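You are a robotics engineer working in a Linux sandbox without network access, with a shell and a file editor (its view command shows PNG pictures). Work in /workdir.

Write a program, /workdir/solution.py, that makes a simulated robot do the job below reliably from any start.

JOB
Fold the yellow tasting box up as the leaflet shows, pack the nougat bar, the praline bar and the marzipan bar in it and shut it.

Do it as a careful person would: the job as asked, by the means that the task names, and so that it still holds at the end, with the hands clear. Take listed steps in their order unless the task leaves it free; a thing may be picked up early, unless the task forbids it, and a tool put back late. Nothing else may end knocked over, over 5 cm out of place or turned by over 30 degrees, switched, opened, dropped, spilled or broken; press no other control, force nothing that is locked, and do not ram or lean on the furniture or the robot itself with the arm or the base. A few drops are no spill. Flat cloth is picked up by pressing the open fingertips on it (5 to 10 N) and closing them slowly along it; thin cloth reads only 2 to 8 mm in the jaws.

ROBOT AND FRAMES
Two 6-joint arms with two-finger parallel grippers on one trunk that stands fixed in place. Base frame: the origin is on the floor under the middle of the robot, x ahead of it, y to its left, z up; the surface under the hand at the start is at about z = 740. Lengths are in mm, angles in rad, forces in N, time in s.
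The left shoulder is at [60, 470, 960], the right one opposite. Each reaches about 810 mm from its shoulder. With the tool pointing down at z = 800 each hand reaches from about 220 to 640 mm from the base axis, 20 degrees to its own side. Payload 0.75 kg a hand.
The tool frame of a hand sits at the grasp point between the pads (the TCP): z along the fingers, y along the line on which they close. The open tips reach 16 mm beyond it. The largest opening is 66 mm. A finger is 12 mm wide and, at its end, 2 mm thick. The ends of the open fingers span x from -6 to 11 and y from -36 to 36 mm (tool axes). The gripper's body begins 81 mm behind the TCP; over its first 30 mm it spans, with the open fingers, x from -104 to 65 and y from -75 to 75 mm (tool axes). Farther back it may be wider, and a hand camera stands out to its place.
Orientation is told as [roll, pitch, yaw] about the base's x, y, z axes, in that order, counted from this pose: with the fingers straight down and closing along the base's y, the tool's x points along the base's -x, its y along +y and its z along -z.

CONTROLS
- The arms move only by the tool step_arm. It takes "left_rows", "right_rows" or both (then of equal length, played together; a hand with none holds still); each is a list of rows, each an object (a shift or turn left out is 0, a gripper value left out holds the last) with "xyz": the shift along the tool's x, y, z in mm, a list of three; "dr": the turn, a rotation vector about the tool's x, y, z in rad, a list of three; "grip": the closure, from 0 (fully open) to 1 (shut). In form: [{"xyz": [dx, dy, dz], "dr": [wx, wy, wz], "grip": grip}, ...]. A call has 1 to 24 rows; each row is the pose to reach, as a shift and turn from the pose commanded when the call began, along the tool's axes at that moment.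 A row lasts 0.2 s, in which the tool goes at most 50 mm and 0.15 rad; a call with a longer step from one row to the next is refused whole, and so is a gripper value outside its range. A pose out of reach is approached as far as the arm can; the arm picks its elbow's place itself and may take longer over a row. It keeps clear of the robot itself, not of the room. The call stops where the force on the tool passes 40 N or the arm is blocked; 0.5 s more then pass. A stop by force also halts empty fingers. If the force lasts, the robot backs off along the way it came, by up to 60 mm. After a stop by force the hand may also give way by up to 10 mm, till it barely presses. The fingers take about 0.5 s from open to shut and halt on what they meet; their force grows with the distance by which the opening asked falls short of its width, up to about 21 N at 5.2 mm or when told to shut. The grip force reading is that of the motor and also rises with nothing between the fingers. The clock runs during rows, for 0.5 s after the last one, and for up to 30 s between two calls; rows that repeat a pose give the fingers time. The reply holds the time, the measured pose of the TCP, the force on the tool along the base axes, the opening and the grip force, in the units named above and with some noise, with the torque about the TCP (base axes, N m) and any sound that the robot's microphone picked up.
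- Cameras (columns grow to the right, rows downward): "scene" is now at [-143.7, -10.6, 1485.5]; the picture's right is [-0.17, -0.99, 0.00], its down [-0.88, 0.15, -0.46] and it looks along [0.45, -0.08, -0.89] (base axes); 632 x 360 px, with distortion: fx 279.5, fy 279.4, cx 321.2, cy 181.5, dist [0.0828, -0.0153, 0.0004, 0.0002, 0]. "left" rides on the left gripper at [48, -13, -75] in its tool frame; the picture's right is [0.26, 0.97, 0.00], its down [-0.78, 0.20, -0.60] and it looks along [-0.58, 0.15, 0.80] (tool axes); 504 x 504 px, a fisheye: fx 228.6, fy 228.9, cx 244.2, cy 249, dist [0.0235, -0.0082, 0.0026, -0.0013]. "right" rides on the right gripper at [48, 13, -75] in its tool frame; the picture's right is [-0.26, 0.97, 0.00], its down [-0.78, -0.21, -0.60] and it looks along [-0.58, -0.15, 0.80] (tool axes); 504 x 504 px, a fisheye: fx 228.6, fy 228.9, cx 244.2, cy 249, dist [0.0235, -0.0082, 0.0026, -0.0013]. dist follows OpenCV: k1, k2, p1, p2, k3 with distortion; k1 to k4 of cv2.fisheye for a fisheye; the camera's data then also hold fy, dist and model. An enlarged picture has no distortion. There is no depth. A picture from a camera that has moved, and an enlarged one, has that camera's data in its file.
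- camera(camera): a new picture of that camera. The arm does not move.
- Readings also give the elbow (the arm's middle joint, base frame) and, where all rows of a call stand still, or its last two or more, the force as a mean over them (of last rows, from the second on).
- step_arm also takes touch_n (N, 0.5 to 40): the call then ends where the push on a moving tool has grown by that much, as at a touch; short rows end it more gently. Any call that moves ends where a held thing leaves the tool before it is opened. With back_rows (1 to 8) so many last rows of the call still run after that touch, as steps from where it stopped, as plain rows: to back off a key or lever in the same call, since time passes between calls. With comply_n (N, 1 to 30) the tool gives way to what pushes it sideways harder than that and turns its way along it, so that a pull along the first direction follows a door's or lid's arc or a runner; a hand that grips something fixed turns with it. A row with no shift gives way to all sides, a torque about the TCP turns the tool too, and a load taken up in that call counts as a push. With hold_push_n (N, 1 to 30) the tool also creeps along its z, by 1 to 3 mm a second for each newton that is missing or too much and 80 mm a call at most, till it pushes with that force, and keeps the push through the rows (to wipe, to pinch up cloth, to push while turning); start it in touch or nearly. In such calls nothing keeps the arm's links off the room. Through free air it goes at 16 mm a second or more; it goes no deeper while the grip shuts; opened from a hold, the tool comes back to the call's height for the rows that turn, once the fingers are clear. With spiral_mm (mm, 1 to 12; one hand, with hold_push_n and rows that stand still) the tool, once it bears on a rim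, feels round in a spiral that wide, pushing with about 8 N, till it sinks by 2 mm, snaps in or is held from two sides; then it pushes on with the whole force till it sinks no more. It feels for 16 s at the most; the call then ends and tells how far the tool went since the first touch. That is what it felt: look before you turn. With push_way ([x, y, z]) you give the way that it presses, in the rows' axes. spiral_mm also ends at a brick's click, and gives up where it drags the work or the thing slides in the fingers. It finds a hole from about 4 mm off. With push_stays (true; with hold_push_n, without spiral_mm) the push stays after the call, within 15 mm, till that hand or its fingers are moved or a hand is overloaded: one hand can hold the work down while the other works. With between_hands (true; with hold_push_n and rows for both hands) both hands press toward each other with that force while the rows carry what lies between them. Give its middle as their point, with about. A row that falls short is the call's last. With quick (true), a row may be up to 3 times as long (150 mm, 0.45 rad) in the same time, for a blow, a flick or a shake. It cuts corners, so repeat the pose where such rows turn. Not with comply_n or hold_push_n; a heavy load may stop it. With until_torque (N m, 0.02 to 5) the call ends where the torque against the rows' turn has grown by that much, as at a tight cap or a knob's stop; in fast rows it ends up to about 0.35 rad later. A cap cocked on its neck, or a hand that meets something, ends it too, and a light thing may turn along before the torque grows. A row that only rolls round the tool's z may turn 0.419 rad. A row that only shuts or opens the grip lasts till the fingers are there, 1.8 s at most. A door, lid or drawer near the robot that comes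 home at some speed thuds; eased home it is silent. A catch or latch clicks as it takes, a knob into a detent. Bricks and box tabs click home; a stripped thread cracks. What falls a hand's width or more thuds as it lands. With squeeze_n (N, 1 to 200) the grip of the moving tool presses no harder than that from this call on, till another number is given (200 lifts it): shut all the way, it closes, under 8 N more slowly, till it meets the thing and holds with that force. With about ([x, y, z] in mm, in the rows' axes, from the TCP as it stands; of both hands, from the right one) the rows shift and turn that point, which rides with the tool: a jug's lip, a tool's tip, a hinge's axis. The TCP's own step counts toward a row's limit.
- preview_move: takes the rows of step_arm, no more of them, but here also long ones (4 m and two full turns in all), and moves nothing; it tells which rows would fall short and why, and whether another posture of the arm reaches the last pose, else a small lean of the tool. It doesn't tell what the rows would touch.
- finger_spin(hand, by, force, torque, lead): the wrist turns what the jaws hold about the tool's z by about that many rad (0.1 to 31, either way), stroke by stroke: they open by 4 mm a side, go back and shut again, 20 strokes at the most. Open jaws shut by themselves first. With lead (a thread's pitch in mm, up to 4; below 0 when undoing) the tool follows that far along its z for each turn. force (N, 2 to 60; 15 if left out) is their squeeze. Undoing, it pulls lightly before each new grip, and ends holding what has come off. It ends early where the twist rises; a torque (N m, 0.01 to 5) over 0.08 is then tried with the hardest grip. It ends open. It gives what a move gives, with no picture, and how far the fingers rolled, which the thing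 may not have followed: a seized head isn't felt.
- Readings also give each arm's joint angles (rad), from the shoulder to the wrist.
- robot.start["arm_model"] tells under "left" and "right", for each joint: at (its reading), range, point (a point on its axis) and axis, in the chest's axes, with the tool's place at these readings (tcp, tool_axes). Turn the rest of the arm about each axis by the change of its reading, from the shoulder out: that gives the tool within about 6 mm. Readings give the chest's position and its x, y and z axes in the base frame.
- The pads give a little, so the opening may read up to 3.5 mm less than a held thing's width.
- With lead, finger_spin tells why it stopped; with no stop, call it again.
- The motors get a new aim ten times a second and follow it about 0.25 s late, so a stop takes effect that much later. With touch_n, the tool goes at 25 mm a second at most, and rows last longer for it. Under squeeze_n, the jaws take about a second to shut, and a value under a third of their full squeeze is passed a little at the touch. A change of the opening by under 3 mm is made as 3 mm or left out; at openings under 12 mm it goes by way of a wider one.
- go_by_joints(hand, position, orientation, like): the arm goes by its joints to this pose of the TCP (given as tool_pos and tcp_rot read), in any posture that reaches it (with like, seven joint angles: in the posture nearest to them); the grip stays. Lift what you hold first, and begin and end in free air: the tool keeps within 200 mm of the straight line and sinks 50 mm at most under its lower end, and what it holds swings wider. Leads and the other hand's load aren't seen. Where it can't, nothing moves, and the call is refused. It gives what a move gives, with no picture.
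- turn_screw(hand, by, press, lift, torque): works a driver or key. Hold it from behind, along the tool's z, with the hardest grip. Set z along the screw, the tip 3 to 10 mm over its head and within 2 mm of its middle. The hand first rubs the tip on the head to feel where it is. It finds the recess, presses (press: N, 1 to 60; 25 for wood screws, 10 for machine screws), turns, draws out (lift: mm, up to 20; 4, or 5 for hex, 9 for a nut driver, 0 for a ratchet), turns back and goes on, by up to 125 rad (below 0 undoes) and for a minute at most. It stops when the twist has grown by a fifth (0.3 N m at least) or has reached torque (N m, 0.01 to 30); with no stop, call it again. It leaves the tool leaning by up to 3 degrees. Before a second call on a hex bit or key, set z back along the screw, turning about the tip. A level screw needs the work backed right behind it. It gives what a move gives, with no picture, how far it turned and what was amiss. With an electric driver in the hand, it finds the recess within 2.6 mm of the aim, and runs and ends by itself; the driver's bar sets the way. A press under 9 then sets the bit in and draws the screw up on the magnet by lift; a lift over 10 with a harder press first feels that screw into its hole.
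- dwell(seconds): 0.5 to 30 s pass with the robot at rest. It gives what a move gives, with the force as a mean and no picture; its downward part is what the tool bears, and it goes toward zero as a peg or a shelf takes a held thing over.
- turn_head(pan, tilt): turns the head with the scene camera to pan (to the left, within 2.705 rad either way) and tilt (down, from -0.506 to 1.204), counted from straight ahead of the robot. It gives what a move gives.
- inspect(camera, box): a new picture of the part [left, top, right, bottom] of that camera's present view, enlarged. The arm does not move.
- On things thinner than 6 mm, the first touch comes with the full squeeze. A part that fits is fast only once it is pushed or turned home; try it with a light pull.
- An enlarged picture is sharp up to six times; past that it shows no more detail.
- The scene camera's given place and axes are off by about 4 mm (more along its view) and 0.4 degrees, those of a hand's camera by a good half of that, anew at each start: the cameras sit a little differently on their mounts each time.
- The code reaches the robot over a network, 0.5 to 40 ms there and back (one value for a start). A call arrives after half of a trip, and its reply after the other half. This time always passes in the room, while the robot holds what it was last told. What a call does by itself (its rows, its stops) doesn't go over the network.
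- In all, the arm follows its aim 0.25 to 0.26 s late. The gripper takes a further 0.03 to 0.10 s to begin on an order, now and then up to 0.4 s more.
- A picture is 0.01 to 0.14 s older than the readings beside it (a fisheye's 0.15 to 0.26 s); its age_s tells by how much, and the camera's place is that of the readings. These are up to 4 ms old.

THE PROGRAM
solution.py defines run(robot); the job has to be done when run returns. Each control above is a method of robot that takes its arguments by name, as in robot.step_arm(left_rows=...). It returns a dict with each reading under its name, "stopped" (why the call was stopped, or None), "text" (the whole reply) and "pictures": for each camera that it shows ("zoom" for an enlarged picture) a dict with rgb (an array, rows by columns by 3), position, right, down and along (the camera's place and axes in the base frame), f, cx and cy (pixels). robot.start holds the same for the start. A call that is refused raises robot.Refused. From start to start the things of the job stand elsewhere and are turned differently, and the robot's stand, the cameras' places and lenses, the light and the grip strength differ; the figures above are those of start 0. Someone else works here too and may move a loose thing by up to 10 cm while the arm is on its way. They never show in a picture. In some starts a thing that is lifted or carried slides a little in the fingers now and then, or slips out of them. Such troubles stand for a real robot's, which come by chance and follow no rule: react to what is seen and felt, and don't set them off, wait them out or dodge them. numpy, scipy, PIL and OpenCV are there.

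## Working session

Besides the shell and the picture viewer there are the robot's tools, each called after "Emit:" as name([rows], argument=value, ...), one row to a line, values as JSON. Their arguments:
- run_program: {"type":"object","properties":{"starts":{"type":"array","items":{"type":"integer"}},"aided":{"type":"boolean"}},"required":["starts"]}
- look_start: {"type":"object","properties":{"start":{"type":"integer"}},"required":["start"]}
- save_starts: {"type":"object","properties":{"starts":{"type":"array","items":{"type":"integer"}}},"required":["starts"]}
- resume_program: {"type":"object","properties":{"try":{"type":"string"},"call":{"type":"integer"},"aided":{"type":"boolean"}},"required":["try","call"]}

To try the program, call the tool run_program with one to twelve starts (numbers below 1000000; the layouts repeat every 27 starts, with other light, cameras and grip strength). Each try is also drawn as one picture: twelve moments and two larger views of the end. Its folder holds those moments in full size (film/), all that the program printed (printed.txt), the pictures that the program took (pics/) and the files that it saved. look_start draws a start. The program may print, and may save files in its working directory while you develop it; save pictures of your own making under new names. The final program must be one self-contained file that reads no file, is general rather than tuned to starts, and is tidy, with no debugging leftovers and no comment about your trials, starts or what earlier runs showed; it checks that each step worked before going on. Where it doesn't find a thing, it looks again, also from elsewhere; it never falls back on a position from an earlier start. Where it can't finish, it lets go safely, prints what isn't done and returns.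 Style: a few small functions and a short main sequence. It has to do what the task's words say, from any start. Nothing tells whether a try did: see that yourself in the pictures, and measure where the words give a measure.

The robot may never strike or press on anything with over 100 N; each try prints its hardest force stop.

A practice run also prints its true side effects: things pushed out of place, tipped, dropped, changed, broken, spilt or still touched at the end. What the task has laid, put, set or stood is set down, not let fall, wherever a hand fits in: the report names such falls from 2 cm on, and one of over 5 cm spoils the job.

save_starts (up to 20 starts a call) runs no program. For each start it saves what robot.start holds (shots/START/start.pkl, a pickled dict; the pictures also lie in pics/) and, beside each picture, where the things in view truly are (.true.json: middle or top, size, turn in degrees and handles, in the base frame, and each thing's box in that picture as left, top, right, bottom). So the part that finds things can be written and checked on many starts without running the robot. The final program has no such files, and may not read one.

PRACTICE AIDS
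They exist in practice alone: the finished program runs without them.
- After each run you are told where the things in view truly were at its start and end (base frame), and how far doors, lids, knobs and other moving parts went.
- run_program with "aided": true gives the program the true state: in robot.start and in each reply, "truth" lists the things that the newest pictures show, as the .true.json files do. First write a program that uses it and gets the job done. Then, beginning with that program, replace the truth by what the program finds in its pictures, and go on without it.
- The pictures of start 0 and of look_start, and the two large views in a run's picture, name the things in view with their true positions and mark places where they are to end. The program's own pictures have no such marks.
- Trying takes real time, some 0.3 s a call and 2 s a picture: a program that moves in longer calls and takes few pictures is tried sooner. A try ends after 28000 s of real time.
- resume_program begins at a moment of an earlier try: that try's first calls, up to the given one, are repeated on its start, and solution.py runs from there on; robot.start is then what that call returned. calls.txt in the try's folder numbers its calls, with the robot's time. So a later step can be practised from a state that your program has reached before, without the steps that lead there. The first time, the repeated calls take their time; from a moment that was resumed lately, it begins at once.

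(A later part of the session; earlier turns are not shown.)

Emit:
run_program(starts=[31,34,35,36,38,39,40,59], aided=true)

```text
start 31: the program ran to its end; ended at 618 s after 375 calls; force stops 0; side effects: none; picture: runs/106_start31/film.png
truly, at the start (base frame, mm): yellow tasting box middle [478.0, -55.0, 741.0], turned 7.0 degrees; nougat bar middle [370.0, -277.0, 750.0], turned 1.0 degrees; yellow tasting box inside top [478.0, -53.0, 743.0], turned 7.0 degrees; praline bar middle [570.0, -272.0, 750.0], turned -176.0 degrees; marzipan bar middle [487.0, 314.0, 750.0], turned -165.0 degrees; yellow tasting box left lid wing middle [369.0, 91.0, 741.0], turned to 0.0 degrees (shut 90.0, open 0.0); yellow tasting box lid flap middle [450.0, 169.0, 741.0], turned to 0.0 degrees (shut 90.0, open 0.0); yellow tasting box lid middle [459.0, 99.0, 741.0], turned to -0.0 degrees (shut 90.0, open 0.0); yellow tasting box left back ear middle [369.0, 12.0, 741.0], turned to 0.0 degrees (shut 90.0, open 0.0); yellow tasting box back wall middle [468.0, 25.0, 741.0], turned to -0.0 degrees (shut 90.0, open 0.0); yellow tasting box right lid wing middle [548.0, 113.0, 741.0], turned to 0.0 degrees (shut 90.0, open 0.0); yellow tasting box inner wall middle [493.0, -178.0, 741.0], turned to 0.0 degrees (shut 90.0, open 0.0); yellow tasting box left front ear middle [389.0, -147.0, 741.0], turned to 0.0 degrees (shut 90.0, open 0.0); yellow tasting box wall top middle [490.0, -156.0, 741.0], turned to -0.0 degrees (shut 90.0, open 0.0); yellow tasting box front wall middle [488.0, -135.0, 741.0], turned to -0.0 degrees (shut 90.0, open 0.0); yellow tasting box left side middle [378.0, -67.0, 741.0], turned to 0.0 degrees (shut 90.0, open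 0.0)
truly, at the end (base frame, mm): yellow tasting box middle [416.0, 2.0, 742.0], turned -91.0 degrees; nougat bar middle [475.0, -340.0, 750.0], turned -31.0 degrees; yellow tasting box inside top [418.0, 2.0, 743.0], turned -91.0 degrees; praline bar middle [570.0, -272.0, 750.0], turned -176.0 degrees; marzipan bar middle [487.0, 314.0, 750.0], turned -165.0 degrees; yellow tasting box right side middle [414.0, -82.0, 760.0], turned to 83.3 degrees (shut 90.0, open 0.0); yellow tasting box right front ear middle [354.0, -58.0, 762.0], turned to 83.4 degrees (shut 90.0, open 0.0); yellow tasting box left side middle [418.0, 87.0, 760.0], turned to 80.0 degrees (shut 90.0, open 0.0); yellow tasting box left front ear middle [357.0, 66.0, 764.0], turned to 84.9 degrees (shut 90.0, open 0.0); yellow tasting box right back ear middle [475.0, -62.0, 762.0], turned to 84.3 degrees (shut 90.0, open 0.0); yellow tasting box left back ear middle [477.0, 65.0, 763.0], turned to 85.0 degrees (shut 90.0, open 0.0)
truly, parts that move: yellow tasting box left lid wing turns from 90 (shut) to 0 (open) degrees: 0 at the start, -0.1 to 1.3 on the way, 1.2 at the end; yellow tasting box lid flap turns from 90 (shut) to 0 (open) degrees: 0 at the start, 0 to 0.1 on the way, 0.1 at the end; yellow tasting box lid turns from 90 (shut) to 0 (open) degrees: -0 at the start, -0.1 to 2.7 on the way, -0.1 at the end; yellow tasting box left back ear turns from 90 (shut) to 0 (open) degrees: 0 at the start, -0.6 to 150.7 on the way, 85 at the end; yellow tasting box back wall turns from 90 (shut) to 0 (open) degrees: -0 at the start, -0.3 to 2.7 on the way, 0.1 at the end; yellow tasting box right lid wing turns from 90 (shut) to 0 (open) degrees: 0 at the start, 0 to 0.1 on the way,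 0.1 at the end; yellow tasting box inner wall turns from 90 (shut) to 0 (open) degrees: 0 at the start, 0 to 103.7 on the way, 50.6 at the end; yellow tasting box left front ear turns from 90 (shut) to 0 (open) degrees: 0 at the start, -0.6 to 150.9 on the way, 84.9 at the end

start 34: the program ran to its end; ended at 985 s after 608 calls; force stops 0; side effects: tasting on the floor; tasting nougat on the floor; tasting praline on the floor; picture: runs/106_start34/film.png
truly, at the start (base frame, mm): yellow tasting box middle [479.0, 103.0, 741.0], turned 15.0 degrees; nougat bar middle [546.0, -268.0, 750.0], turned -113.0 degrees; yellow tasting box inside top [478.0, 105.0, 743.0], turned 15.0 degrees; praline bar middle [638.0, -196.0, 750.0], turned 121.0 degrees; marzipan bar middle [323.0, -6.0, 750.0], turned 88.0 degrees; yellow tasting box left side middle [382.0, 77.0, 741.0], turned to 0.0 degrees (shut 90.0, open 0.0); yellow tasting box left back ear middle [361.0, 153.0, 741.0], turned to 0.0 degrees (shut 90.0, open 0.0); yellow tasting box left front ear middle [404.0, -1.0, 741.0], turned to 0.0 degrees (shut 90.0, open 0.0); yellow tasting box left lid wing middle [349.0, 231.0, 741.0], turned to 0.0 degrees (shut 90.0, open 0.0); yellow tasting box back wall middle [457.0, 181.0, 741.0], turned to -0.0 degrees (shut 90.0, open 0.0); yellow tasting box front wall middle [500.0, 26.0, 741.0], turned to -0.0 degrees (shut 90.0, open 0.0); yellow tasting box wall top middle [506.0, 5.0, 741.0], turned to -0.0 degrees (shut 90.0, open 0.0); yellow tasting box lid middle [437.0, 253.0, 741.0], turned to -0.0 degrees (shut 90.0, open 0.0); yellow tasting box inner wall middle [511.0, -16.0, 741.0], turned to 0.0 degrees (shut 90.0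, open 0.0); yellow tasting box right side middle [575.0, 130.0, 741.0], turned to 0.0 degrees (shut 90.0, open 0.0); yellow tasting box right back ear middle [554.0, 206.0, 741.0], turned to 0.0 degrees (shut 90.0, open 0.0)
truly, at the end (base frame, mm): nougat bar middle [424.0, -477.0, 10.0], turned 92.0 degrees; yellow tasting box inside top [389.0, -328.0, 3.0], turned -63.0 degrees; praline bar middle [502.0, -414.0, 10.0], turned -160.0 degrees; marzipan bar middle [418.0, -384.0, 21.0], turned 11.0 degrees; class paper cup middle [302.0, 784.0, 788.0], turned -45.0 degrees
truly, parts that move: yellow tasting box left side turns from 90 (shut) to 0 (open) degrees: 0 at the start, -0.1 to 136.5 on the way, 82.1 at the end; yellow tasting box left back ear turns from 90 (shut) to 0 (open) degrees: 0 at the start, -4.7 to 149 on the way, 82.3 at the end; yellow tasting box left front ear turns from 90 (shut) to 0 (open) degrees: 0 at the start, -4.8 to 147.1 on the way, 90.7 at the end; yellow tasting box left lid wing turns from 90 (shut) to 0 (open) degrees: 0 at the start, -0.1 to 162.2 on the way, 95.4 at the end; yellow tasting box back wall turns from 90 (shut) to 0 (open) degrees: -0 at the start, -0.3 to 90.7 on the way, 45.4 at the end; yellow tasting box front wall turns from 90 (shut) to 0 (open) degrees: -0 at the start, -0.1 to 90.9 on the way, 57.4 at the end; yellow tasting box wall top turns from 90 (shut) to 0 (open) degrees: -0 at the start, -0 to 87.6 on the way, 51.5 at the end; yellow tasting box lid turns from 90 (shut) to 0 (open) degrees: -0 at the start, -0.2 to 66.6 on the way, 31.4 at the end

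start 35: the program ran to its end; ended at 554 s after 344 calls; force stops 0; side effects: tasting front is still touched; tasting inner is still touched; picture: runs/106_start35/film.png
truly, at the start (base frame, mm): yellow tasting box middle [484.0, 77.0, 741.0], turned -33.0 degrees; nougat bar middle [575.0, -227.0, 750.0], turned -35.0 degrees; yellow tasting box inside top [485.0, 78.0, 743.0], turned -33.0 degrees; praline bar middle [377.0, -240.0, 750.0], turned -175.0 degrees; marzipan bar middle [394.0, 271.0, 750.0], turned 78.0 degrees; yellow tasting box inner wall middle [417.0, -27.0, 741.0], turned to 0.0 degrees (shut 90.0, open 0.0); yellow tasting box left side middle [400.0, 132.0, 741.0], turned to 0.0 degrees (shut 90.0, open 0.0); yellow tasting box left front ear middle [356.0, 64.0, 741.0], turned to 0.0 degrees (shut 90.0, open 0.0); yellow tasting box wall top middle [428.0, -9.0, 741.0], turned to -0.0 degrees (shut 90.0, open 0.0); yellow tasting box left back ear middle [444.0, 198.0, 741.0], turned to 0.0 degrees (shut 90.0, open 0.0); yellow tasting box front wall middle [440.0, 10.0, 741.0], turned to -0.0 degrees (shut 90.0, open 0.0); yellow tasting box right front ear middle [524.0, -45.0, 741.0], turned to -0.0 degrees (shut 90.0, open 0.0); yellow tasting box back wall middle [528.0, 144.0, 741.0], turned to -0.0 degrees (shut 90.0, open 0.0); yellow tasting box left lid wing middle [495.0, 258.0, 741.0], turned to 0.0 degrees (shut 90.0, open 0.0); yellow tasting box lid middle [569.0, 207.0, 741.0], turned to -0.0 degrees (shut 90.0, open 0.0); yellow tasting box right side middle [568.0, 22.0, 741.0], turned to 0.0 degrees (shut 90.0, open 0.0)
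truly, at the end (base frame, mm): yellow tasting box middle [333.0, -429.0, 917.0], turned -179.0 degrees; nougat bar middle [494.0, -316.0, 750.0], turned -55.0 degrees; yellow tasting box inside top [333.0, -431.0, 916.0], turned -179.0 degrees; praline bar middle [374.0, -279.0, 750.0], turned 175.0 degrees; marzipan bar middle [398.0, 386.0, 750.0], turned 87.0 degrees; yellow tasting box right front ear middle [288.0, -401.0, 988.0], turned to 80.6 degrees (shut 90.0, open 0.0); yellow tasting box inner wall middle [352.0, -401.0, 992.0], turned to 86.7 degrees (shut 90.0, open 0.0); yellow tasting box front wall middle [347.0, -383.0, 977.0], turned to 39.1 degrees (shut 90.0, open 0.0); yellow tasting box wall top middle [353.0, -383.0, 997.0], turned to 36.0 degrees (shut 90.0, open 0.0); yellow tasting box right side middle [256.0, -444.0, 950.0], turned to 84.2 degrees (shut 90.0, open 0.0); yellow tasting box right back ear middle [267.0, -487.0, 905.0], turned to 84.8 degrees (shut 90.0, open 0.0); yellow tasting box left side middle [417.0, -441.0, 909.0], turned to 86.7 degrees (shut 90.0, open 0.0); yellow tasting box back wall middle [321.0, -486.0, 862.0], turned to 0.7 degrees (shut 90.0, open 0.0); yellow tasting box lid middle [309.0, -541.0, 812.0], turned to 0.9 degrees (shut 90.0, open 0.0); yellow tasting box right lid wing middle [221.0, -545.0, 832.0], turned to 0.1 degrees (shut 90.0, open 0.0); yellow tasting box left lid wing middle [396.0, -541.0, 788.0], turned to 1.3 degrees (shut 90.0, open 0.0)
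truly, parts that move: yellow tasting box inner wall turns from 90 (shut) to 0 (open) degrees: 0 at the start, 0 to 133.3 on the way, 86.7 at the end; yellow tasting box left side turns from 90 (shut) to 0 (open) degrees: 0 at the start, -0.1 to 145.2 on the way, 86.7 at the end; yellow tasting box left front ear turns from 90 (shut) to 0 (open) degrees: 0 at the start, -26.4 to 149.1 on the way, 84.5 at the end; yellow tasting box wall top turns from 90 (shut) to 0 (open) degrees: -0 at the start, -0 to 66.1 on the way, 36 at the end; yellow tasting box left back ear turns from 90 (shut) to 0 (open) degrees: 0 at the start, -26.4 to 148 on the way, 83.6 at the end; yellow tasting box front wall turns from 90 (shut) to 0 (open) degrees: -0 at the start, -0.1 to 90.8 on the way, 39.1 at the end; yellow tasting box right front ear turns from 90 (shut) to 0 (open) degrees: -0 at the start, -11.4 to 150.1 on the way, 80.6 at the end; yellow tasting box back wall turns from 90 (shut) to 0 (open) degrees: -0 at the start, -0.5 to 7.1 on the way, 0.7 at the end

start 36: the program ran to its end; ended at 887 s after 551 calls; force stops 0; side effects: none; picture: runs/106_start36/film.png
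truly, at the start (base frame, mm): yellow tasting box middle [389.0, -120.0, 741.0], turned -88.0 degrees; nougat bar middle [434.0, -333.0, 750.0], turned 38.0 degrees; yellow tasting box inside top [391.0, -120.0, 743.0], turned -88.0 degrees; praline bar middle [618.0, -309.0, 750.0], turned 114.0 degrees; marzipan bar middle [544.0, 343.0, 750.0], turned -80.0 degrees; yellow tasting box left side middle [386.0, -20.0, 741.0], turned to 0.0 degrees (shut 90.0, open 0.0); yellow tasting box left front ear middle [305.0, -23.0, 741.0], turned to 0.0 degrees (shut 90.0, open 0.0); yellow tasting box left back ear middle [465.0, -17.0, 741.0], turned to 0.0 degrees (shut 90.0, open 0.0); yellow tasting box right side middle [393.0, -220.0, 741.0], turned to 0.0 degrees (shut 90.0, open 0.0); yellow tasting box right front ear middle [312.0, -222.0, 741.0], turned to 0.0 degrees (shut 90.0, open 0.0); yellow tasting box right back ear middle [472.0, -217.0, 741.0], turned to 0.0 degrees (shut 90.0, open 0.0); yellow tasting box front wall middle [309.0, -123.0, 741.0], turned to -0.0 degrees (shut 90.0, open 0.0); yellow tasting box wall top middle [287.0, -123.0, 741.0], turned to -0.0 degrees (shut 90.0, open 0.0); yellow tasting box inner wall middle [266.0, -124.0, 741.0], turned to -0.0 degrees (shut 90.0, open 0.0); yellow tasting box left lid wing middle [544.0, -24.0, 741.0], turned to 0.0 degrees (shut 90.0, open 0.0); yellow tasting box back wall middle [470.0, -117.0, 741.0], turned to -0.0 degrees (shut 90.0, open 0.0)
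truly, at the end (base frame, mm): yellow tasting box middle [392.0, -58.0, 741.0], turned 1.0 degrees; yellow tasting box inside top [392.0, -56.0, 743.0], turned 1.0 degrees; yellow tasting box wall top middle [393.0, -117.0, 779.0], turned to 89.4 degrees (shut 90.0, open 0.0); yellow tasting box front wall middle [393.0, -120.0, 760.0], turned to 89.1 degrees (shut 90.0, open 0.0); yellow tasting box inner wall middle [393.0, -113.0, 760.0], turned to 89.6 degrees (shut 90.0, open 0.0); yellow tasting box lid flap middle [393.0, -108.0, 758.0], turned to 82.1 degrees (shut 90.0, open 0.0); yellow tasting box left side middle [311.0, -59.0, 760.0], turned to 89.8 degrees (shut 90.0, open 0.0); yellow tasting box left lid wing middle [316.0, -53.0, 762.0], turned to 94.9 degrees (shut 90.0, open 0.0); yellow tasting box lid middle [392.0, -51.0, 775.0], turned to 96.9 degrees (shut 90.0, open 0.0)
truly, parts that move: yellow tasting box left side turns from 90 (shut) to 0 (open) degrees: 0 at the start, -0.1 to 141.7 on the way, 89.8 at the end; yellow tasting box left front ear turns from 90 (shut) to 0 (open) degrees: 0 at the start, -16.9 to 149.8 on the way, 89.4 at the end; yellow tasting box left back ear turns from 90 (shut) to 0 (open) degrees: 0 at the start, -16.8 to 146 on the way, 89.2 at the end; yellow tasting box right side turns from 90 (shut) to 0 (open) degrees: 0 at the start, -0.1 to 138.8 on the way, 89.8 at the end; yellow tasting box right front ear turns from 90 (shut) to 0 (open) degrees: 0 at the start, -9.7 to 150.6 on the way, 89.5 at the end; yellow tasting box right back ear turns from 90 (shut) to 0 (open) degrees: 0 at the start, -9.7 to 145.9 on the way, 89.2 at the end; yellow tasting box front wall turns from 90 (shut) to 0 (open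) degrees: -0 at the start, -0.8 to 90.9 on the way, 89.1 at the end; yellow tasting box wall top turns from 90 (shut) to 0 (open) degrees: -0 at the start, -0 to 91.2 on the way, 89.4 at the end

start 38: the program ran to its end; ended at 972 s after 600 calls; force stops 0; side effects: none; picture: runs/106_start38/film.png
truly, at the start (base frame, mm): yellow tasting box middle [459.0, 37.0, 741.0], turned 4.0 degrees; nougat bar middle [412.0, -248.0, 750.0], turned 65.0 degrees; yellow tasting box inside top [459.0, 39.0, 743.0], turned 4.0 degrees; praline bar middle [643.0, -95.0, 750.0], turned -19.0 degrees; marzipan bar middle [498.0, 316.0, 750.0], turned -76.0 degrees; yellow tasting box left back ear middle [353.0, 109.0, 741.0], turned to 0.0 degrees (shut 90.0, open 0.0); yellow tasting box left lid wing middle [357.0, 188.0, 741.0], turned to 0.0 degrees (shut 90.0, open 0.0); yellow tasting box left side middle [359.0, 30.0, 741.0], turned to 0.0 degrees (shut 90.0, open 0.0); yellow tasting box back wall middle [453.0, 117.0, 741.0], turned to -0.0 degrees (shut 90.0, open 0.0); yellow tasting box lid middle [447.0, 192.0, 741.0], turned to -0.0 degrees (shut 90.0, open 0.0); yellow tasting box left front ear middle [365.0, -51.0, 741.0], turned to 0.0 degrees (shut 90.0, open 0.0); yellow tasting box lid flap middle [442.0, 262.0, 741.0], turned to 0.0 degrees (shut 90.0, open 0.0); yellow tasting box inner wall middle [468.0, -86.0, 741.0], turned to 0.0 degrees (shut 90.0, open 0.0); yellow tasting box wall top middle [466.0, -65.0, 741.0], turned to -0.0 degrees (shut 90.0, open 0.0); yellow tasting box front wall middle [465.0, -43.0, 741.0], turned to -0.0 degrees (shut 90.0, open 0.0); yellow tasting box right back ear middle [553.0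, 123.0, 741.0], turned to 0.0 degrees (shut 90.0, open 0.0)
truly, at the end (base frame, mm): yellow tasting box middle [389.0, -55.0, 741.0], turned 2.0 degrees; yellow tasting box inside top [389.0, -53.0, 743.0], turned 2.0 degrees; yellow tasting box wall top middle [391.0, -113.0, 779.0], turned to 81.9 degrees (shut 90.0, open 0.0); yellow tasting box front wall middle [391.0, -116.0, 760.0], turned to 89.2 degrees (shut 90.0, open 0.0); yellow tasting box inner wall middle [390.0, -109.0, 761.0], turned to 96.9 degrees (shut 90.0, open 0.0); yellow tasting box lid flap middle [390.0, -105.0, 759.0], turned to 82.8 degrees (shut 90.0, open 0.0); yellow tasting box left side middle [307.0, -57.0, 760.0], turned to 89.6 degrees (shut 90.0, open 0.0); yellow tasting box left lid wing middle [312.0, -51.0, 762.0], turned to 92.7 degrees (shut 90.0, open 0.0); yellow tasting box lid middle [388.0, -47.0, 776.0], turned to 96.3 degrees (shut 90.0, open 0.0)
truly, parts that move: yellow tasting box left back ear turns from 90 (shut) to 0 (open) degrees: 0 at the start, -6.8 to 150.7 on the way, 89.6 at the end; yellow tasting box left lid wing turns from 90 (shut) to 0 (open) degrees: 0 at the start, -0.1 to 159.7 on the way, 92.7 at the end; yellow tasting box left side turns from 90 (shut) to 0 (open) degrees: 0 at the start, -0.1 to 137.4 on the way, 89.6 at the end; yellow tasting box back wall turns from 90 (shut) to 0 (open) degrees: -0 at the start, -0.3 to 90.7 on the way, 86.3 at the end; yellow tasting box lid turns from 90 (shut) to 0 (open) degrees: -0 at the start, -0.2 to 96.3 on the way, 96.3 at the end; yellow tasting box left front ear turns from 90 (shut) to 0 (open) degrees: 0 at the start, -6.9 to 150.2 on the way, 89.5 at the end; yellow tasting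 box lid flap turns from 90 (shut) to 0 (open) degrees: 0 at the start, 0 to 116 on the way, 82.8 at the end; yellow tasting box inner wall turns from 90 (shut) to 0 (open) degrees: 0 at the start, 0 to 130.8 on the way, 96.9 at the end

start 39: the program ran to its end; ended at 897 s after 559 calls; force stops 0; side effects: none; picture: runs/106_start39/film.png
truly, at the start (base frame, mm): yellow tasting box middle [445.0, 135.0, 741.0], turned 147.0 degrees; nougat bar middle [435.0, -317.0, 750.0], turned -154.0 degrees; yellow tasting box inside top [444.0, 134.0, 743.0], turned 147.0 degrees; praline bar middle [574.0, -256.0, 750.0], turned 165.0 degrees; marzipan bar middle [468.0, 396.0, 750.0], turned 25.0 degrees; yellow tasting box lid flap middle [321.0, -54.0, 741.0], turned to 0.0 degrees (shut 90.0, open 0.0); yellow tasting box lid middle [360.0, 5.0, 741.0], turned to -0.0 degrees (shut 90.0, open 0.0); yellow tasting box left lid wing middle [434.0, -46.0, 741.0], turned to 0.0 degrees (shut 90.0, open 0.0); yellow tasting box right lid wing middle [283.0, 53.0, 741.0], turned to 0.0 degrees (shut 90.0, open 0.0); yellow tasting box back wall middle [401.0, 68.0, 741.0], turned to -0.0 degrees (shut 90.0, open 0.0); yellow tasting box left back ear middle [485.0, 14.0, 741.0], turned to 0.0 degrees (shut 90.0, open 0.0); yellow tasting box right back ear middle [318.0, 123.0, 741.0], turned to 0.0 degrees (shut 90.0, open 0.0); yellow tasting box right side middle [361.0, 190.0, 741.0], turned to 0.0 degrees (shut 90.0, open 0.0); yellow tasting box right front ear middle [405.0, 258.0, 741.0], turned to 0.0 degrees (shut 90.0, open 0.0); yellow tasting box left side middle [529.0, 81.0, 741.0], turned to 0.0 degrees (shut 90.0, open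 0.0); yellow tasting box front wall middle [489.0, 203.0, 741.0], turned to -0.0 degrees (shut 90.0, open 0.0)
truly, at the end (base frame, mm): yellow tasting box middle [385.0, -58.0, 741.0], turned 0.0 degrees; yellow tasting box inside top [385.0, -57.0, 743.0], turned 0.0 degrees; yellow tasting box wall top middle [385.0, -117.0, 779.0], turned to 87.7 degrees (shut 90.0, open 0.0); yellow tasting box front wall middle [385.0, -120.0, 760.0], turned to 89.1 degrees (shut 90.0, open 0.0); yellow tasting box inner wall middle [385.0, -113.0, 761.0], turned to 91.2 degrees (shut 90.0, open 0.0); yellow tasting box lid flap middle [385.0, -109.0, 758.0], turned to 84.5 degrees (shut 90.0, open 0.0); yellow tasting box left side middle [303.0, -58.0, 760.0], turned to 89.5 degrees (shut 90.0, open 0.0); yellow tasting box left lid wing middle [309.0, -53.0, 762.0], turned to 96.0 degrees (shut 90.0, open 0.0); yellow tasting box lid middle [385.0, -52.0, 775.0], turned to 95.1 degrees (shut 90.0, open 0.0); yellow tasting box right side middle [467.0, -59.0, 760.0], turned to 89.5 degrees (shut 90.0, open 0.0)
truly, parts that move: yellow tasting box lid flap turns from 90 (shut) to 0 (open) degrees: 0 at the start, 0 to 114.2 on the way, 84.5 at the end; yellow tasting box lid turns from 90 (shut) to 0 (open) degrees: -0 at the start, -0.2 to 95.1 on the way, 95.1 at the end; yellow tasting box left lid wing turns from 90 (shut) to 0 (open) degrees: 0 at the start, 0 to 164 on the way, 96 at the end; yellow tasting box right lid wing turns from 90 (shut) to 0 (open) degrees: 0 at the start, 0 to 160.7 on the way, 93.8 at the end; yellow tasting box back wall turns from 90 (shut) to 0 (open) degrees: -0 at the start, -0.2 to 90.7 on the way, 88.2 at the end; yellow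 tasting box left back ear turns from 90 (shut) to 0 (open) degrees: 0 at the start, -19.5 to 144.5 on the way, 89.3 at the end; yellow tasting box right back ear turns from 90 (shut) to 0 (open) degrees: 0 at the start, -7 to 151.9 on the way, 89.3 at the end; yellow tasting box right side turns from 90 (shut) to 0 (open) degrees: 0 at the start, -0.1 to 137.5 on the way, 89.5 at the end

start 40: the program ran to its end; ended at 934 s after 580 calls; force stops 0; side effects: none; picture: runs/106_start40/film.png
truly, at the start (base frame, mm): yellow tasting box middle [424.0, -48.0, 741.0], turned 165.0 degrees; nougat bar middle [388.0, -400.0, 750.0], turned -141.0 degrees; yellow tasting box inside top [423.0, -50.0, 743.0], turned 165.0 degrees; praline bar middle [543.0, -318.0, 750.0], turned -65.0 degrees; marzipan bar middle [591.0, 279.0, 750.0], turned -104.0 degrees; yellow tasting box lid middle [384.0, -198.0, 741.0], turned to -0.0 degrees (shut 90.0, open 0.0); yellow tasting box lid flap middle [366.0, -267.0, 741.0], turned to 0.0 degrees (shut 90.0, open 0.0); yellow tasting box right lid wing middle [296.0, -178.0, 741.0], turned to 0.0 degrees (shut 90.0, open 0.0); yellow tasting box back wall middle [403.0, -126.0, 741.0], turned to -0.0 degrees (shut 90.0, open 0.0); yellow tasting box left lid wing middle [471.0, -224.0, 741.0], turned to 0.0 degrees (shut 90.0, open 0.0); yellow tasting box right back ear middle [307.0, -100.0, 741.0], turned to 0.0 degrees (shut 90.0, open 0.0); yellow tasting box right front ear middle [348.0, 55.0, 741.0], turned to -0.0 degrees (shut 90.0, open 0.0); yellow tasting box left back ear middle [500.0, -150.0, 741.0], turned to 0.0 degrees (shut 90.0, open 0.0); yellow tasting box right side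 middle [327.0, -23.0, 741.0], turned to 0.0 degrees (shut 90.0, open 0.0); yellow tasting box front wall middle [444.0, 29.0, 741.0], turned to -0.0 degrees (shut 90.0, open 0.0); yellow tasting box wall top middle [450.0, 51.0, 741.0], turned to -0.0 degrees (shut 90.0, open 0.0)
truly, at the end (base frame, mm): yellow tasting box middle [380.0, -55.0, 741.0], turned 2.0 degrees; yellow tasting box inside top [380.0, -54.0, 743.0], turned 2.0 degrees; yellow tasting box wall top middle [382.0, -114.0, 779.0], turned to 85.2 degrees (shut 90.0, open 0.0); yellow tasting box front wall middle [382.0, -117.0, 760.0], turned to 89.2 degrees (shut 90.0, open 0.0); yellow tasting box inner wall middle [382.0, -110.0, 761.0], turned to 93.7 degrees (shut 90.0, open 0.0); yellow tasting box lid flap middle [382.0, -106.0, 758.0], turned to 85.3 degrees (shut 90.0, open 0.0); yellow tasting box left side middle [299.0, -58.0, 760.0], turned to 89.5 degrees (shut 90.0, open 0.0); yellow tasting box left lid wing middle [305.0, -54.0, 762.0], turned to 97.3 degrees (shut 90.0, open 0.0); yellow tasting box lid middle [380.0, -49.0, 775.0], turned to 94.5 degrees (shut 90.0, open 0.0); yellow tasting box right side middle [462.0, -53.0, 760.0], turned to 89.5 degrees (shut 90.0, open 0.0)
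truly, parts that move: yellow tasting box lid turns from 90 (shut) to 0 (open) degrees: -0 at the start, -0.2 to 94.5 on the way, 94.5 at the end; yellow tasting box lid flap turns from 90 (shut) to 0 (open) degrees: 0 at the start, 0 to 113.6 on the way, 85.3 at the end; yellow tasting box right lid wing turns from 90 (shut) to 0 (open) degrees: 0 at the start, -0.1 to 160.2 on the way, 94 at the end; yellow tasting box back wall turns from 90 (shut) to 0 (open) degrees: -0 at the start, -0.3 to 91 on the way, 88.8 at the end; yellow tasting box left lid wing turns from 90 (shut) to 0 (open) degrees: 0 at the start, 0 to 165.6 on the way, 97.3 at the end; yellow tasting box right back ear turns from 90 (shut) to 0 (open) degrees: 0 at the start, -3.4 to 148.8 on the way, 89.4 at the end; yellow tasting box right front ear turns from 90 (shut) to 0 (open) degrees: -0 at the start, -3.4 to 147.9 on the way, 89.5 at the end; yellow tasting box left back ear turns from 90 (shut) to 0 (open) degrees: 0 at the start, -19.2 to 148.8 on the way, 89.4 at the end

start 59: the program ran to its end; ended at 918 s after 578 calls; force stops 1, the hardest at 40 N; side effects: none; picture: runs/106_start59/film.png
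truly, at the start (base frame, mm): yellow tasting box middle [354.0, -98.0, 741.0], turned 24.0 degrees; nougat bar middle [424.0, -410.0, 750.0], turned -77.0 degrees; yellow tasting box inside top [354.0, -97.0, 743.0], turned 24.0 degrees; praline bar middle [564.0, -250.0, 750.0], turned 142.0 degrees; marzipan bar middle [345.0, 330.0, 750.0], turned -23.0 degrees; yellow tasting box right lid wing middle [372.0, 83.0, 741.0], turned to 0.0 degrees (shut 90.0, open 0.0); yellow tasting box right back ear middle [413.0, 15.0, 741.0], turned to 0.0 degrees (shut 90.0, open 0.0); yellow tasting box lid middle [291.0, 43.0, 741.0], turned to -0.0 degrees (shut 90.0, open 0.0); yellow tasting box back wall middle [321.0, -25.0, 741.0], turned to -0.0 degrees (shut 90.0, open 0.0); yellow tasting box left front ear middle [296.0, -213.0, 741.0], turned to 0.0 degrees (shut 90.0, open 0.0); yellow tasting box inner wall middle [405.0, -211.0, 741.0], turned to 0.0 degrees (shut 90.0, open 0.0); yellow tasting box wall top middle [396.0, -192.0, 741.0], turned to -0.0 degrees (shut 90.0, open 0.0); yellow tasting box lid flap middle [262.0, 108.0, 741.0], turned to 0.0 degrees (shut 90.0, open 0.0); yellow tasting box right side middle [446.0, -57.0, 741.0], turned to 0.0 degrees (shut 90.0, open 0.0); yellow tasting box front wall middle [387.0, -172.0, 741.0], turned to -0.0 degrees (shut 90.0, open 0.0); yellow tasting box left lid wing middle [207.0, 9.0, 741.0], turned to 0.0 degrees (shut 90.0, open 0.0)
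truly, at the end (base frame, mm): yellow tasting box middle [384.0, -58.0, 741.0], turned 0.0 degrees; yellow tasting box inside top [384.0, -57.0, 743.0], turned 0.0 degrees; yellow tasting box wall top middle [384.0, -117.0, 779.0], turned to 89.8 degrees (shut 90.0, open 0.0); yellow tasting box front wall middle [384.0, -120.0, 760.0], turned to 89.2 degrees (shut 90.0, open 0.0); yellow tasting box inner wall middle [384.0, -113.0, 760.0], turned to 89.1 degrees (shut 90.0, open 0.0); yellow tasting box lid flap middle [384.0, -108.0, 758.0], turned to 82.1 degrees (shut 90.0, open 0.0); yellow tasting box left side middle [303.0, -58.0, 760.0], turned to 89.8 degrees (shut 90.0, open 0.0); yellow tasting box left lid wing middle [308.0, -53.0, 762.0], turned to 92.2 degrees (shut 90.0, open 0.0); yellow tasting box lid middle [384.0, -51.0, 775.0], turned to 97.0 degrees (shut 90.0, open 0.0); yellow tasting box right side middle [466.0, -59.0, 760.0], turned to 89.8 degrees (shut 90.0, open 0.0)
truly, parts that move: yellow tasting box right lid wing turns from 90 (shut) to 0 (open) degrees: 0 at the start, 0 to 168.6 on the way, 98.2 at the end; yellow tasting box right back ear turns from 90 (shut) to 0 (open) degrees: 0 at the start, -7.6 to 147.7 on the way, 89.2 at the end; yellow tasting box lid turns from 90 (shut) to 0 (open) degrees: -0 at the start, -0.4 to 97 on the way, 97 at the end; yellow tasting box back wall turns from 90 (shut) to 0 (open) degrees: -0 at the start, -0.3 to 90.7 on the way, 86.4 at the end; yellow tasting box left front ear turns from 90 (shut) to 0 (open) degrees: 0 at the start, -9.2 to 150.8 on the way, 89.4 at the end; yellow tasting box inner wall turns from 90 (shut) to 0 (open) degrees: 0 at the start, 0 to 137.8 on the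 way, 89.1 at the end; yellow tasting box wall top turns from 90 (shut) to 0 (open) degrees: -0 at the start, -0 to 91.9 on the way, 89.8 at the end; yellow tasting box lid flap turns from 90 (shut) to 0 (open) degrees: 0 at the start, 0 to 113.9 on the way, 82.1 at the end
```

```bash
cd /workdir && cp -r src src_106 && python3 sm.py 106 | cut -c1-220
```

```text
106_start31 #22aside #41slide #51slide #61slide #74side=83 #113side=80 #143ear=85 #160ear=85 #176ear=83 #193ear=84 #209slide #220raise #243bend #260lock <<the inner wall has not come down [(lock_front, 1160), (roll_front
   #375 EXC #375 EXC [('experiment', 1720), ('steps', 1674), ('fold_front', 1491), ('persist', 1441)] Trouble('lock_front has failed four times')
106_start34 #24aside <<the marzipan bar has been moved [(put_aside, 1338), (pick, 1319), (come_over, 1300)]>> #39aside #54slide #64slide #74slide #87side=82 #128side=81 #156ear=83 #173ear=84 #189ear=86 #206ear=82 #222sli
   #608 EXC ent', 1720), ('steps', 1674), ('shut', 1527), ('persist', 1436), ('set_out', 1429), ('survey', 1654), ('survey', 730)] Trouble('the box is not found')
106_start35 #22aside #42aside <<the bar is not in the hand [(put_aside, 1340), (put_down, 1328), (carry, 1291)]>> #65aside #80slide #90slide #100slide #113side=83 #152side=87 #180ear=84 #197ear=84 #213ear=84 #230ear=85 #
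   #344 EXC XC [('experiment', 1720), ('steps', 1674), ('fold_front', 1491), ('persist', 1438), ('survey', 1654), ('survey', 730)] Trouble('the box is not found')
106_start36 #23slide #36side=83 #76side=84 #106ear=85 #123ear=83 #139ear=85 #156ear=83 #172slide #183raise #206bend #226lock #264slide #278back #298onlid=55(mis0.26!) #329slide #343onlid=95/83(mis0.30!) #378slide #390onl
106_start38 #22aside #39aside <<the right hand cannot reach there [(put_aside, 1336), (draw_nearer, 1313), (move, 253)]>> #55aside #71slide #81slide #91slide #104side=82 #146side=82 #173ear=85 #190ear=85 #206ear=84 #223e
106_start39 #23slide #33slide #43slide #56side=82 #95side=85 #123ear=84 #140ear=82 #156ear=85 #173ear=86 #189slide #202raise #225bend #242lock #279slide #291back #311onlid=58/85(mis0.32!) #342slide #356onlid=96(mis0.33!)
106_start40 #23slide #33slide #43slide #53slide #66side=81 #105side=85 #132ear=84 #149ear=84 #165ear=83 #182ear=84 #198slide #210raise #233bend #250lock #284slide #295back #315onlid=59 #341slide #347slide #358onlid #389s
106_start59 #23slide <<stopped in row 2 (right hand):  at 40 N  [(slide, 916), (shove, 876), (_p, 1717)]>> #41slide #51slide #61slide #74side=82 #113side=82 #140ear=85 #157ear=83 #173ear=85 #190ear=84 #206slide #219raise
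```

```bash
cd /workdir && cat dev.py; cat last.sh; cat tr.py
```

```text
# ---------------------------------------------------------------- DEV ONLY
import pickle, copy, time, traceback
np.set_printoptions(precision=1,suppress=True,linewidth=200)
_L=open('log.txt','w'); _S={}; _N=[0]; _T0=time.time()
def log(*a): _L.write(f'#{_N[0]} '+' '.join(str(x) for x in a)+'\n'); _L.flush()
_call=Rig.call
def _c(self,control,**k):
    r=_call(self,control,**k); _N[0]+=1
    if r.get('pictures'): self.picsum=int(list(r['pictures'].values())[0]['rgb'].sum())
    if control=='dwell' and 'truth' in self.robot.start: _keep(self); peek(self)
    if 'truth' in r and r.get('pictures'): self.truth=r['truth']
    for l in r['text'].split('\n'):
        if any(w in l for w in('sound','heard','short','click','clear')): log('TXT',l)
    _keep(self)
    return r
Rig.call=_c
def _keep(rig):
    st={k:v for k,v in rig.__dict__.items() if k not in('robot','left','right','arms','reply','view')}
    if st.get('scene'): st['scene']={k:v for k,v in st['scene'].items() if k!='rgb'}
    if isinstance(st.get('box'),Box): st['box']=dict(st['box'].__dict__)
    _S[_N[0]]=copy.deepcopy((st,[{k:v for k,v in a.__dict__.items() if k!='rig'} for a in(rig.left,rig.right)],{k:v for k,v in rig.reply.items() if k not in('pictures','truth')}))
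def mark(rig,tag=''):
    _keep(rig); log('MARK',tag,'t',rig.reply['time_s'],'real',int(time.time()-_T0))
def resume(robot,run,n):
    import glob
    st,arms,reply=pickle.load(open(glob.glob(f'/workdir/runs/{run}*/state.pkl')[0],'rb'))[n]
    rig=Rig.__new__(Rig); rig.lift=0; rig.__dict__.update(st); rig.robot=robot; rig.reply=reply; _N[0]=n
    if isinstance(st.get('box'),dict): rig.box=Box.__new__(Box); rig.box.lid_down=False; rig.box.locked=st['box']['angles']['inner wall']>75; rig.box.__dict__.update(st['box'])
    for nm,d in zip(('left','right'),arms):
        a=Arm.__new__(Arm); a.__dict__.update(d); a.rig=rig; setattr(rig,nm,a); a.__dict__.setdefault('strain',np.zeros(6)); a.__dict__.setdefault('opening',a.gap())
        if 'unsure' not in d: a.unsure=True; a.friction=FRICTION.copy()
    rig.arms=rig.left,rig.right
    return rig
def truth(rig,tag=''):
    T=getattr(rig,'truth',None) or rig.robot.start.get('truth')
    if T is None: return
    if isinstance(T,dict): T=T['things']
    o=[];A={}
    for t in T:
        n=t['name'].replace('yellow tasting box','').strip()
        if n=='': o.append(f"{t['centre'][0]:.0f},{t['centre'][1]:.0f},{t['yaw']:.0f}"+(f" tilt {t['tilt']}" if t['tilt'] else '')); A['box']=t
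        elif 'now' in t:
            A[n]=t['now']
            if abs(t['now'])>1.5: o.append(f"{short(n)}={t['now']:.0f}")
    log('  TRUE',tag,' '.join(o)); return A
def show(arm,B,tag='',part=(0,0,0)):
    log(tag,arm.name,'at',apply(inv(B)@arm.pose(),part),'aim',apply(inv(B)@arm.aim(),part),'gap',arm.gap())
def zoom(rig,p,w=70):
    if not hasattr(rig,'P'): rig.P={k:v for k,v in rig.call('camera',camera='scene')['pictures']['scene'].items() if k!='rgb'}
    P=rig.P; d=np.array(p)-P['position']; z=d@P['along']
    u,v=P['cx']+P['f']*(d@P['right'])/z, P['cy']+P['f']*(d@P['down'])/z
    return rig.call('inspect',camera='scene',box=[u-w,v-w*.57,u+w,v+w*.57])['pictures']['zoom']
_run=run
def run(robot):
    try: experiment(robot)
    except Exception: log('EXC',[(f.name,f.lineno) for f in traceback.extract_tb(__import__('sys').exc_info()[2])][1:],repr(__import__('sys').exc_info()[1])[:300])
    pickle.dump(_S,open('state.pkl','wb'))

def short(n): return {'right side':'RS','left side':'LS','lid':'lid','lid flap':'flap'}.get(n) or ''.join(w[0] for w in n.split()).upper()
def state(box): return f"{box.pose[0,3]:.0f},{box.pose[1,3]:.0f},{np.degrees(np.arctan2(box.pose[1,0],box.pose[0,0])):.0f} "+' '.join(f'{short(k)}={v:.0f}' for k,v in box.angles.items() if abs(v)>3)
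def overlay(view,m):
    im=view.picture['rgb'].copy()
    for p,g in zip(m.pixels,m.good): cv2.circle(im,tuple(int(round(v)) for v in p),1,(0,0,255) if g else (255,0,0),-1)
    cv2.imwrite(f'v{_N[0]:03d}.jpg',im[:,:,::-1])
def adopt(rig):
    A=truth(rig)
    for k,v in A.items():
        if k in rig.box.angles: rig.box.angles[k]=v

def tbars(rig):
    T=rig.truth; T=T['things'] if isinstance(T,dict) else T
    return ' '.join(f"{t['name'][:3]}({t['centre'][0]:.0f},{t['centre'][1]:.0f},{t['centre'][2]:.0f},{t['yaw']:.0f}{',tilt%d'%t['tilt'] if t['tilt'] else ''})" for t in T if 'bar' in t['name'])
def diff(rig):
    T=getattr(rig,'truth',None)
    if T is None: return state(rig.box)
    T=T['things'] if isinstance(T,dict) else T; o=[]; box=rig.box
    for t in T:
        n=t['name'].replace('yellow tasting box','').strip()
        if n=='': o.append(f"{t['centre'][0]:.0f},{t['centre'][1]:.0f},{t['yaw']:.0f}"+(f" tilt{t['tilt']}" if t['tilt'] else '')+f" d({box.pose[0,3]-t['centre'][0]:.0f},{box.pose[1,3]-t['centre'][1]:.0f},{(np.degrees(np.arctan2(box.pose[1,0],box.pose[0,0]))-t['yaw']+180)%360-180:.0f})")
        elif 'now' in t and n in box.angles:
            a,b=t['now'],box.angles[n]; last=_last.get(n,0)
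            if abs(a-b)>6: o.append(f"{short(n)}={a:.0f}/{b:.0f}")
            elif abs(a-last)>3: o.append(f"{short(n)}={a:.0f}")
            else: continue
            _last[n]=a
    return ' '.join(o)
_last={}; _q=[]
_agrees=View.agrees
def _ag(view,box,*a):
    ok=_agrees(view,box,*a); a=view.misfit(box)/((view.shape(box)&view.card).sum()+1); _q.append(f'{a:.2f}'+'!'*(not ok)); _q.append(view)
    if a>0.12 or not ok: pickle.dump((view.picture,view.pose,dict(box.__dict__)),open(f'bad{_N[0]}.pkl','wb'))
    return ok
View.agrees=_ag
def _flush(rig,tag):
    r=[x for x in _q[::2]]; v=_q[-1] if _q else None; _q.clear()
    if v is not None:
        try:
            m=v.match(rig.box,3); m.good=m.found&(np.abs(m.misses)<1.5); overlay(v,m)
        except Trouble: pass
    log(tag,*r,diff(rig)); _keep(rig)
_look=look
def look(arm,*a,**k):
    p=arm.pose(); _keep(arm.rig); _S[-_N[0]-1]=_S[_N[0]]
    try: _look(arm,*a,**k)
    finally: _flush(arm.rig,f' look {arm.name[0]} {(arm.pose()-p)[:3,3].round().astype(int).tolist()}'.replace(', ',','))
_survey=survey
def survey(rig,*a):
    try: _survey(rig,*a)
    finally: _flush(rig,' survey')
_attempt=attempt
FAILS=[2]
def attempt(rig,action,*a):
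    assert FAILS[0]>0,'too many failures'
    log(action.__name__,*[getattr(x,'name',x) for x in a if not isinstance(x,np.ndarray)]); _near[0]=(999,''); ok=_attempt(rig,action,*a)
    if _near[0][0]<15: log('  peek NEAR',*_near[0])
    FAILS[0]-=not ok
    return ok
_print=print
def print(*a): log('PRINT',*a,[(f.name,f.lineno) for f in traceback.extract_tb(__import__('sys').exc_info()[2])][1:4])
_locate=locate_bar
def locate_bar(rig,name):
    b=_locate(rig,name)
    if name=='nougat' or hasattr(rig,'verbose'): log(' bar',name,b[:2,3].round(),tbars(rig) if hasattr(rig,'truth') else '')
    return b
def peek(rig,tag=''):
    rig.call('camera',camera='scene'); log('  peek',tag,diff(rig))
def steps(rig,a,b):
    for i in range(a,b): STEPS[i](rig); mark(rig,f'after {i} {STEPS[i].__name__}')
def where_from(robot,*cands):
    """cands: (run, call); picks the one whose time matches"""
    t=robot.start.get('time_s') or float(re.search(r'time_s: ([\d.]+)',robot.start['text'])[1])
    def gap(c):
        return abs(pickle.load(open(f'/workdir/runs/{c[0]}/state.pkl','rb'))[c[1]][2]['time_s']-t)
    return resume(robot,*min(cands,key=gap))

def tip(arm,part=(0,0,0)): return str(apply(inv(arm.rig.box.pose)@arm.pose(),part).round().astype(int).tolist()).replace(' ','')
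_hold=hold
def hold(arm,*a,**k): _hold(arm,*a,**k); log('  held',a[:2],tip(arm))
def ftip(f):
    p=apply(inv(f.box.pose)@f.arm.pose(),f.part(f.arm.gap()))-f.origin; q=apply(inv(f.box.pose)@f.arm.aim(),f.part(f.arm.opening))-f.origin
    return f'({p@f.out:.0f},{p[2]:.0f}) aim ({q@f.out:.0f},{q[2]:.0f})'
VERB=[0]
_fm=Finger.move
def _fmove(self,*a,**k):
    _fm(self,*a,**k)
    if VERB[0]: log('   f',ftip(self))
Finger.move=_fmove

def _boxes(g):
    b=[((-20,-75,-126),(20,75,-90)),((20,-30,-125),(65,30,-85)),((-107,-25,-130),(-20,25,-97)),((-122,-25,-172),(-20,25,-130)),((-30,-35,-240),(30,35,-126))]
    for w,t,z0,z1 in (9,6,-20,0),(17,15,-45,-20),(26,24,-90,-45):
        b+=[((-w,g/2,z0),(w,g/2+t,z1)),((-w,-g/2-t,z0),(w,-g/2,z1))]
    return np.array(b,float)
_G=np.mgrid[0:1:5j,0:1:7j,0:1:3j].reshape(3,-1).T
def clearance(a,ga,b,gb):
    best=(999,'')
    for (p,gp),(q,gq),fl in ((a,ga),(b,gb),1),((b,gb),(a,ga),-1):
        A,B=_boxes(gp),_boxes(gq); P=apply(inv(q)@p,A[:,None,0]+_G*(A[:,None,1]-A[:,None,0]))
        d=np.maximum(B[:,0]-P[:,:,None],P[:,:,None]-B[:,1]); d=(np.linalg.norm(np.maximum(d,0),axis=-1)+np.minimum(d.max(-1),0)).min(1)
        i,j=np.unravel_index(d.argmin(),d.shape); N=['rail','cam','dummy','dummy2','wrist']+['finger']*6
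        best=min(best,(int(d.min()),'-'.join([N[i],N[j]][::fl])))
    return best
_play=Rig.play; _near=[(999,'')]
def _p(self,paths,*a,**k):
    for i in range(0,max(len(p) for p in paths.values())+1,2):
        v=[]
        for arm in self.arms:
            q,_,g=paths[arm][min(i,len(paths[arm])-1)] if arm in paths else (arm.goal,0,arm.opening)
            v+=[links(arm.side,q+arm.error)[-1],g]
        if np.linalg.norm(v[0][:3,3]-v[2][:3,3])<320: _near[0]=min(_near[0],(*clearance(*v),_N[0]))
    _play(self,paths,*a,**k)
Rig.play=_p
#!/bin/sh
# last.sh RUN [from-call] [to-call]: logs of all starts of a run
cd /workdir; for r in runs/$1*; do echo; echo "== $r"; awk -v n=${2:-0} -v m=${3:-9999} '{c=substr($1,2)+0; if (c>=n && c<=m) print}' $r/log.txt | sed -E 's/ d\(-?[0-4],-?[0-4],-?[0-2]\)//; s/  +/ /g' | awk '{ if ($2=="f") printf " %s/%s", $3,$5; else if ($2=="look"||$2=="held"||$2=="peek"||$2=="survey") { $1=""; printf " |%s",$0 } else printf "\n%s",$0}' | cut -c1-${W:-420}; done
from lib import *
def tr(run,a,b,arms='lr',box=False):
    S=pickle.load(open(glob.glob(f'runs/{run}*/state.pkl')[0],'rb'))
    for n in range(a,b):
        r=FakeRig(run,n); M=inv(r.box.pose) if box else shift(0,0,-740)
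        print(n,r.reply['time_s'],*[f"{x.name[0]} {(M@x.pose())[:3,3]} aim {(M@x.aim())[:3,3]} g{x.gap():.0f} F{np.round(r.reply[x.name+'_ft_force'])}" for x in (r.left,r.right) if x.name[0] in arms],(r.reply['stopped'] or '')[:30])
if __name__=='__main__':
    tr(sys.argv[1],int(sys.argv[2]),int(sys.argv[3]),sys.argv[4],len(sys.argv)>5)
```

```bash
cd /workdir && W=700 ./last.sh 106_start31 219 380; W=700 ./last.sh 106_start35 240 380; W=700 ./last.sh 106_start34 530 620
```

```text
== runs/106_start31
 | survey 0.04 425,-2,-90 d(1,6,0)
#220 raise_front | look l [0,0,-1] 0.02 425,-2,-90 | look r [3,-1,-2] 0.02 425,0,-90 LS=89 (85,5)/(85,6) (67,3)/(66,4) | held (-25, 25) [-30,25,2] (-3,27)/(-2,28) | peek 427,2,-90 FW=92/0 LS=79/88 LFE=101/88 RFE=105/85 (63,17)/(62,22) | peek NEAR 7 cam-finger 236 | survey 0.06 427,2,-90 d(2,6,0) RFE=83 LFE=85
#243 bend_inner_wall | look l [-2,0,-1] 0.02 427,2,-90 d(2,6,0) FW=48 | held (-25, 25) [-29,24,1] | look r [-2,-3,-2] 0.03 427,6,-90 | look r [-2,0,0] 0.03 429,6,-85 d(-4,-4,-3) IW=56/47 FW=25/36 | survey 0.08 427,6,-85 d(2,6,-0)
#260 lock_front | look l [1,0,1] 0.01 427,6,-85 d(2,6,-0) IW=56/45 | held (-25, 25) [-28,22,2] | look r [3,0,2] 0.02 426,9,-86
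#277 PRINT lock_front: the inner wall has not come down [('lock_front', 1160), ('roll_front', 1153), ('require', 26)] | survey 0.06 425,9,-86 d(3,6,-0)
#286 lock_front | look l [0,0,0] 0.01 425,9,-86 d(3,6,0) FW=19 IW=51 | held (-25, 25) [-27,23,2] | look r [2,0,2] 0.02 424,13,-86
#303 PRINT lock_front: the inner wall has not come down [('lock_front', 1160), ('roll_front', 1153), ('require', 26)] | survey 0.05 424,14,-87 d(3,5,0)
#312 slide | look l [1,1,0] 0.02 424,14,-87 | survey 0.05 421,-4,-90 d(2,6,-0)
#323 lock_front | look l [-3,-1,-1] 0.01 421,-4,-90 d(3,5,-0) | held (-25, 25) [-29,25,2] | look r [0,1,0] 0.02 421,-1,-91
#340 PRINT lock_front: the inner wall has not come down [('lock_front', 1160), ('roll_front', 1153), ('require', 26)] | survey 0.05 415,-1,-91 d(1,6,-0)
#349 lock_front | look l [0,0,1] 0.01 415,-1,-91 d(2,6,-0) | held (-25, 25) [-26,23,2] | look r [0,1,-1] 0.02 416,1,-91
#366 PRINT lock_front: the inner wall has not come down [('lock_front', 1160), ('roll_front', 1153), ('require', 26)] | survey 0.05 416,2,-91 d(2,6,-0)
#375 EXC [('experiment', 1720), ('steps', 1674), ('fold_front', 1491), ('persist', 1441)] Trouble('lock_front has failed four times')

== runs/106_start35
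 | peek NEAR 5 rail-dummy 240 | survey 0.03 374,-7,-88 RBE=85
#246 MARK after 3 fold_ears t 393.6 real 449
#246 slide | look l [1,-1,1] 0.01 374,-7,-88 d(3,5,0) | survey 0.03 423,-4,-91
#257 raise_front | look l [0,-1,0] 0.02 423,-4,-91 d(2,5,1) | look r [3,-1,-1] 0.01 423,-3,-91 LS=90 (85,5)/(85,6) (67,2)/(66,3) | held (-25, 25) [-26,28,8] (-5,29)/(-2,28) | peek 427,-2,-90 d(-7,1,-2) FW=91/0 LS=86 LFE=91 RFE=91 (62,17)/(62,22) | peek NEAR 7 cam-finger 273 | survey 0.02 427,-2,-90 LFE=84 RFE=84
#280 bend_inner_wall | look l [-1,0,-1] 0.01 427,-2,-90 FW=47 | held (-25, 25) [-25,26,8] | look r [-2,2,-1] 0.01 430,-3,-90 | look r [0,0,0] 0.01 432,-2,-88 IW=51 FW=41 | peek NEAR 13 rail-dummy 288 | survey 0.04 432,-2,-88
#297 lock_front | look l [0,0,0] 0.01 432,-2,-88 | held (-25, 25) [-25,27,8] | look r [1,-1,0] 0.01 433,-2,-88 IW=51/42 | look l [-3,0,-3] 0.02 431,1,-88 RFE=90 IW=121/110 FW=91 WT=58/70 RS=88 LFE=90
#330 PRINT lock_front: the tabs have not clicked [('lock_front', 1169), ('require', 26)] | survey 35046.00! 18931.00! 18931.00! 333,-429,-179 tilt47 d(-133,224,83) RFE=81/89 IW=87/110 FW=39/93 WT=36/70 RS=84 LFE=84
#344 EXC [('experiment', 1720), ('steps', 1674), ('fold_front', 1491), ('persist', 1438), ('survey', 1654), ('survey', 730)] Trouble('the box is not found')

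== runs/106_start34
 | survey 0.03 369,10,-91 d(-5,-4,-0) LLW=96/111 WT=77/88
#542 bar nougat [368. -45.] nou(369,-40,753,-85) pra(365,9,753,89) mar(372,56,753,89)
#546 MARK after 7 fill t 872.5 real 1023
#546 slide | look r [-3,2,-5] 0.04 369,10,-91 d(-6,-7,-0) WT=77/88 IW=102/91 | survey 0.05 389,-52,0 d(-6,-5,-0) LLW=96/111 WT=75/88 IW=103/91
#560 shut_lid | look r [1,5,1] 0.03 389,-52,0 d(-6,-8,-0) WT=75/88 IW=103/91 BW=35/29 LLW=96/103 | look l [2,1,-1] 0.04 388,-52,0 d(-6,-8,0) WT=85 IW=96 flap=57/63 | look l [1,-2,0] 0.02 388,-53,0 d(-6,-5,-1) lid=34 BW=91 LBE=90 LLW=96/103 RBE=90/83 flap=57/63 | look r [0,0,0] 0.28! 388,-202,5 d(-6,144,-6) lid=31/67 BW=46/90 RBE=82 LBE=82 LLW=95/103 flap=57/63 RS=82/89 LS=82/89 IW=61/91 FW=52/89
#576 PRINT shut_lid: the box is not as it was [('shut_lid', 1244), ('look', 1650), ('look', 745)] | survey 17.11! 0.16! 0.16 388,-202,5 d(-4,-23,-2) WT=51/88 IW=61/91 LFE=83 FW=52/89 LS=82/89 RFE=86 LLW=95/102 flap=57/65 lid=31/22 RS=82/89
#589 slide | look r [-6,-4,-6] 0.06 388,-202,5 d(-2,-22,-0) IW=61/91 WT=51/88 FW=52/89 LS=82/89 RS=82/89 lid=31/22
#594 TXT heard: thud, thud, thud
#594 PRINT slide: the wall is not in the hand [('slide', 918), ('take_box', 891), ('require', 26)] | survey 20502.00! 5.77! 6.03! 388,-328,-63 d(241,489,-8)
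#608 EXC [('experiment', 1720), ('steps', 1674), ('shut', 1527), ('persist', 1436), ('set_out', 1429), ('survey', 1654), ('survey', 730)] Trouble('the box is not found')
```

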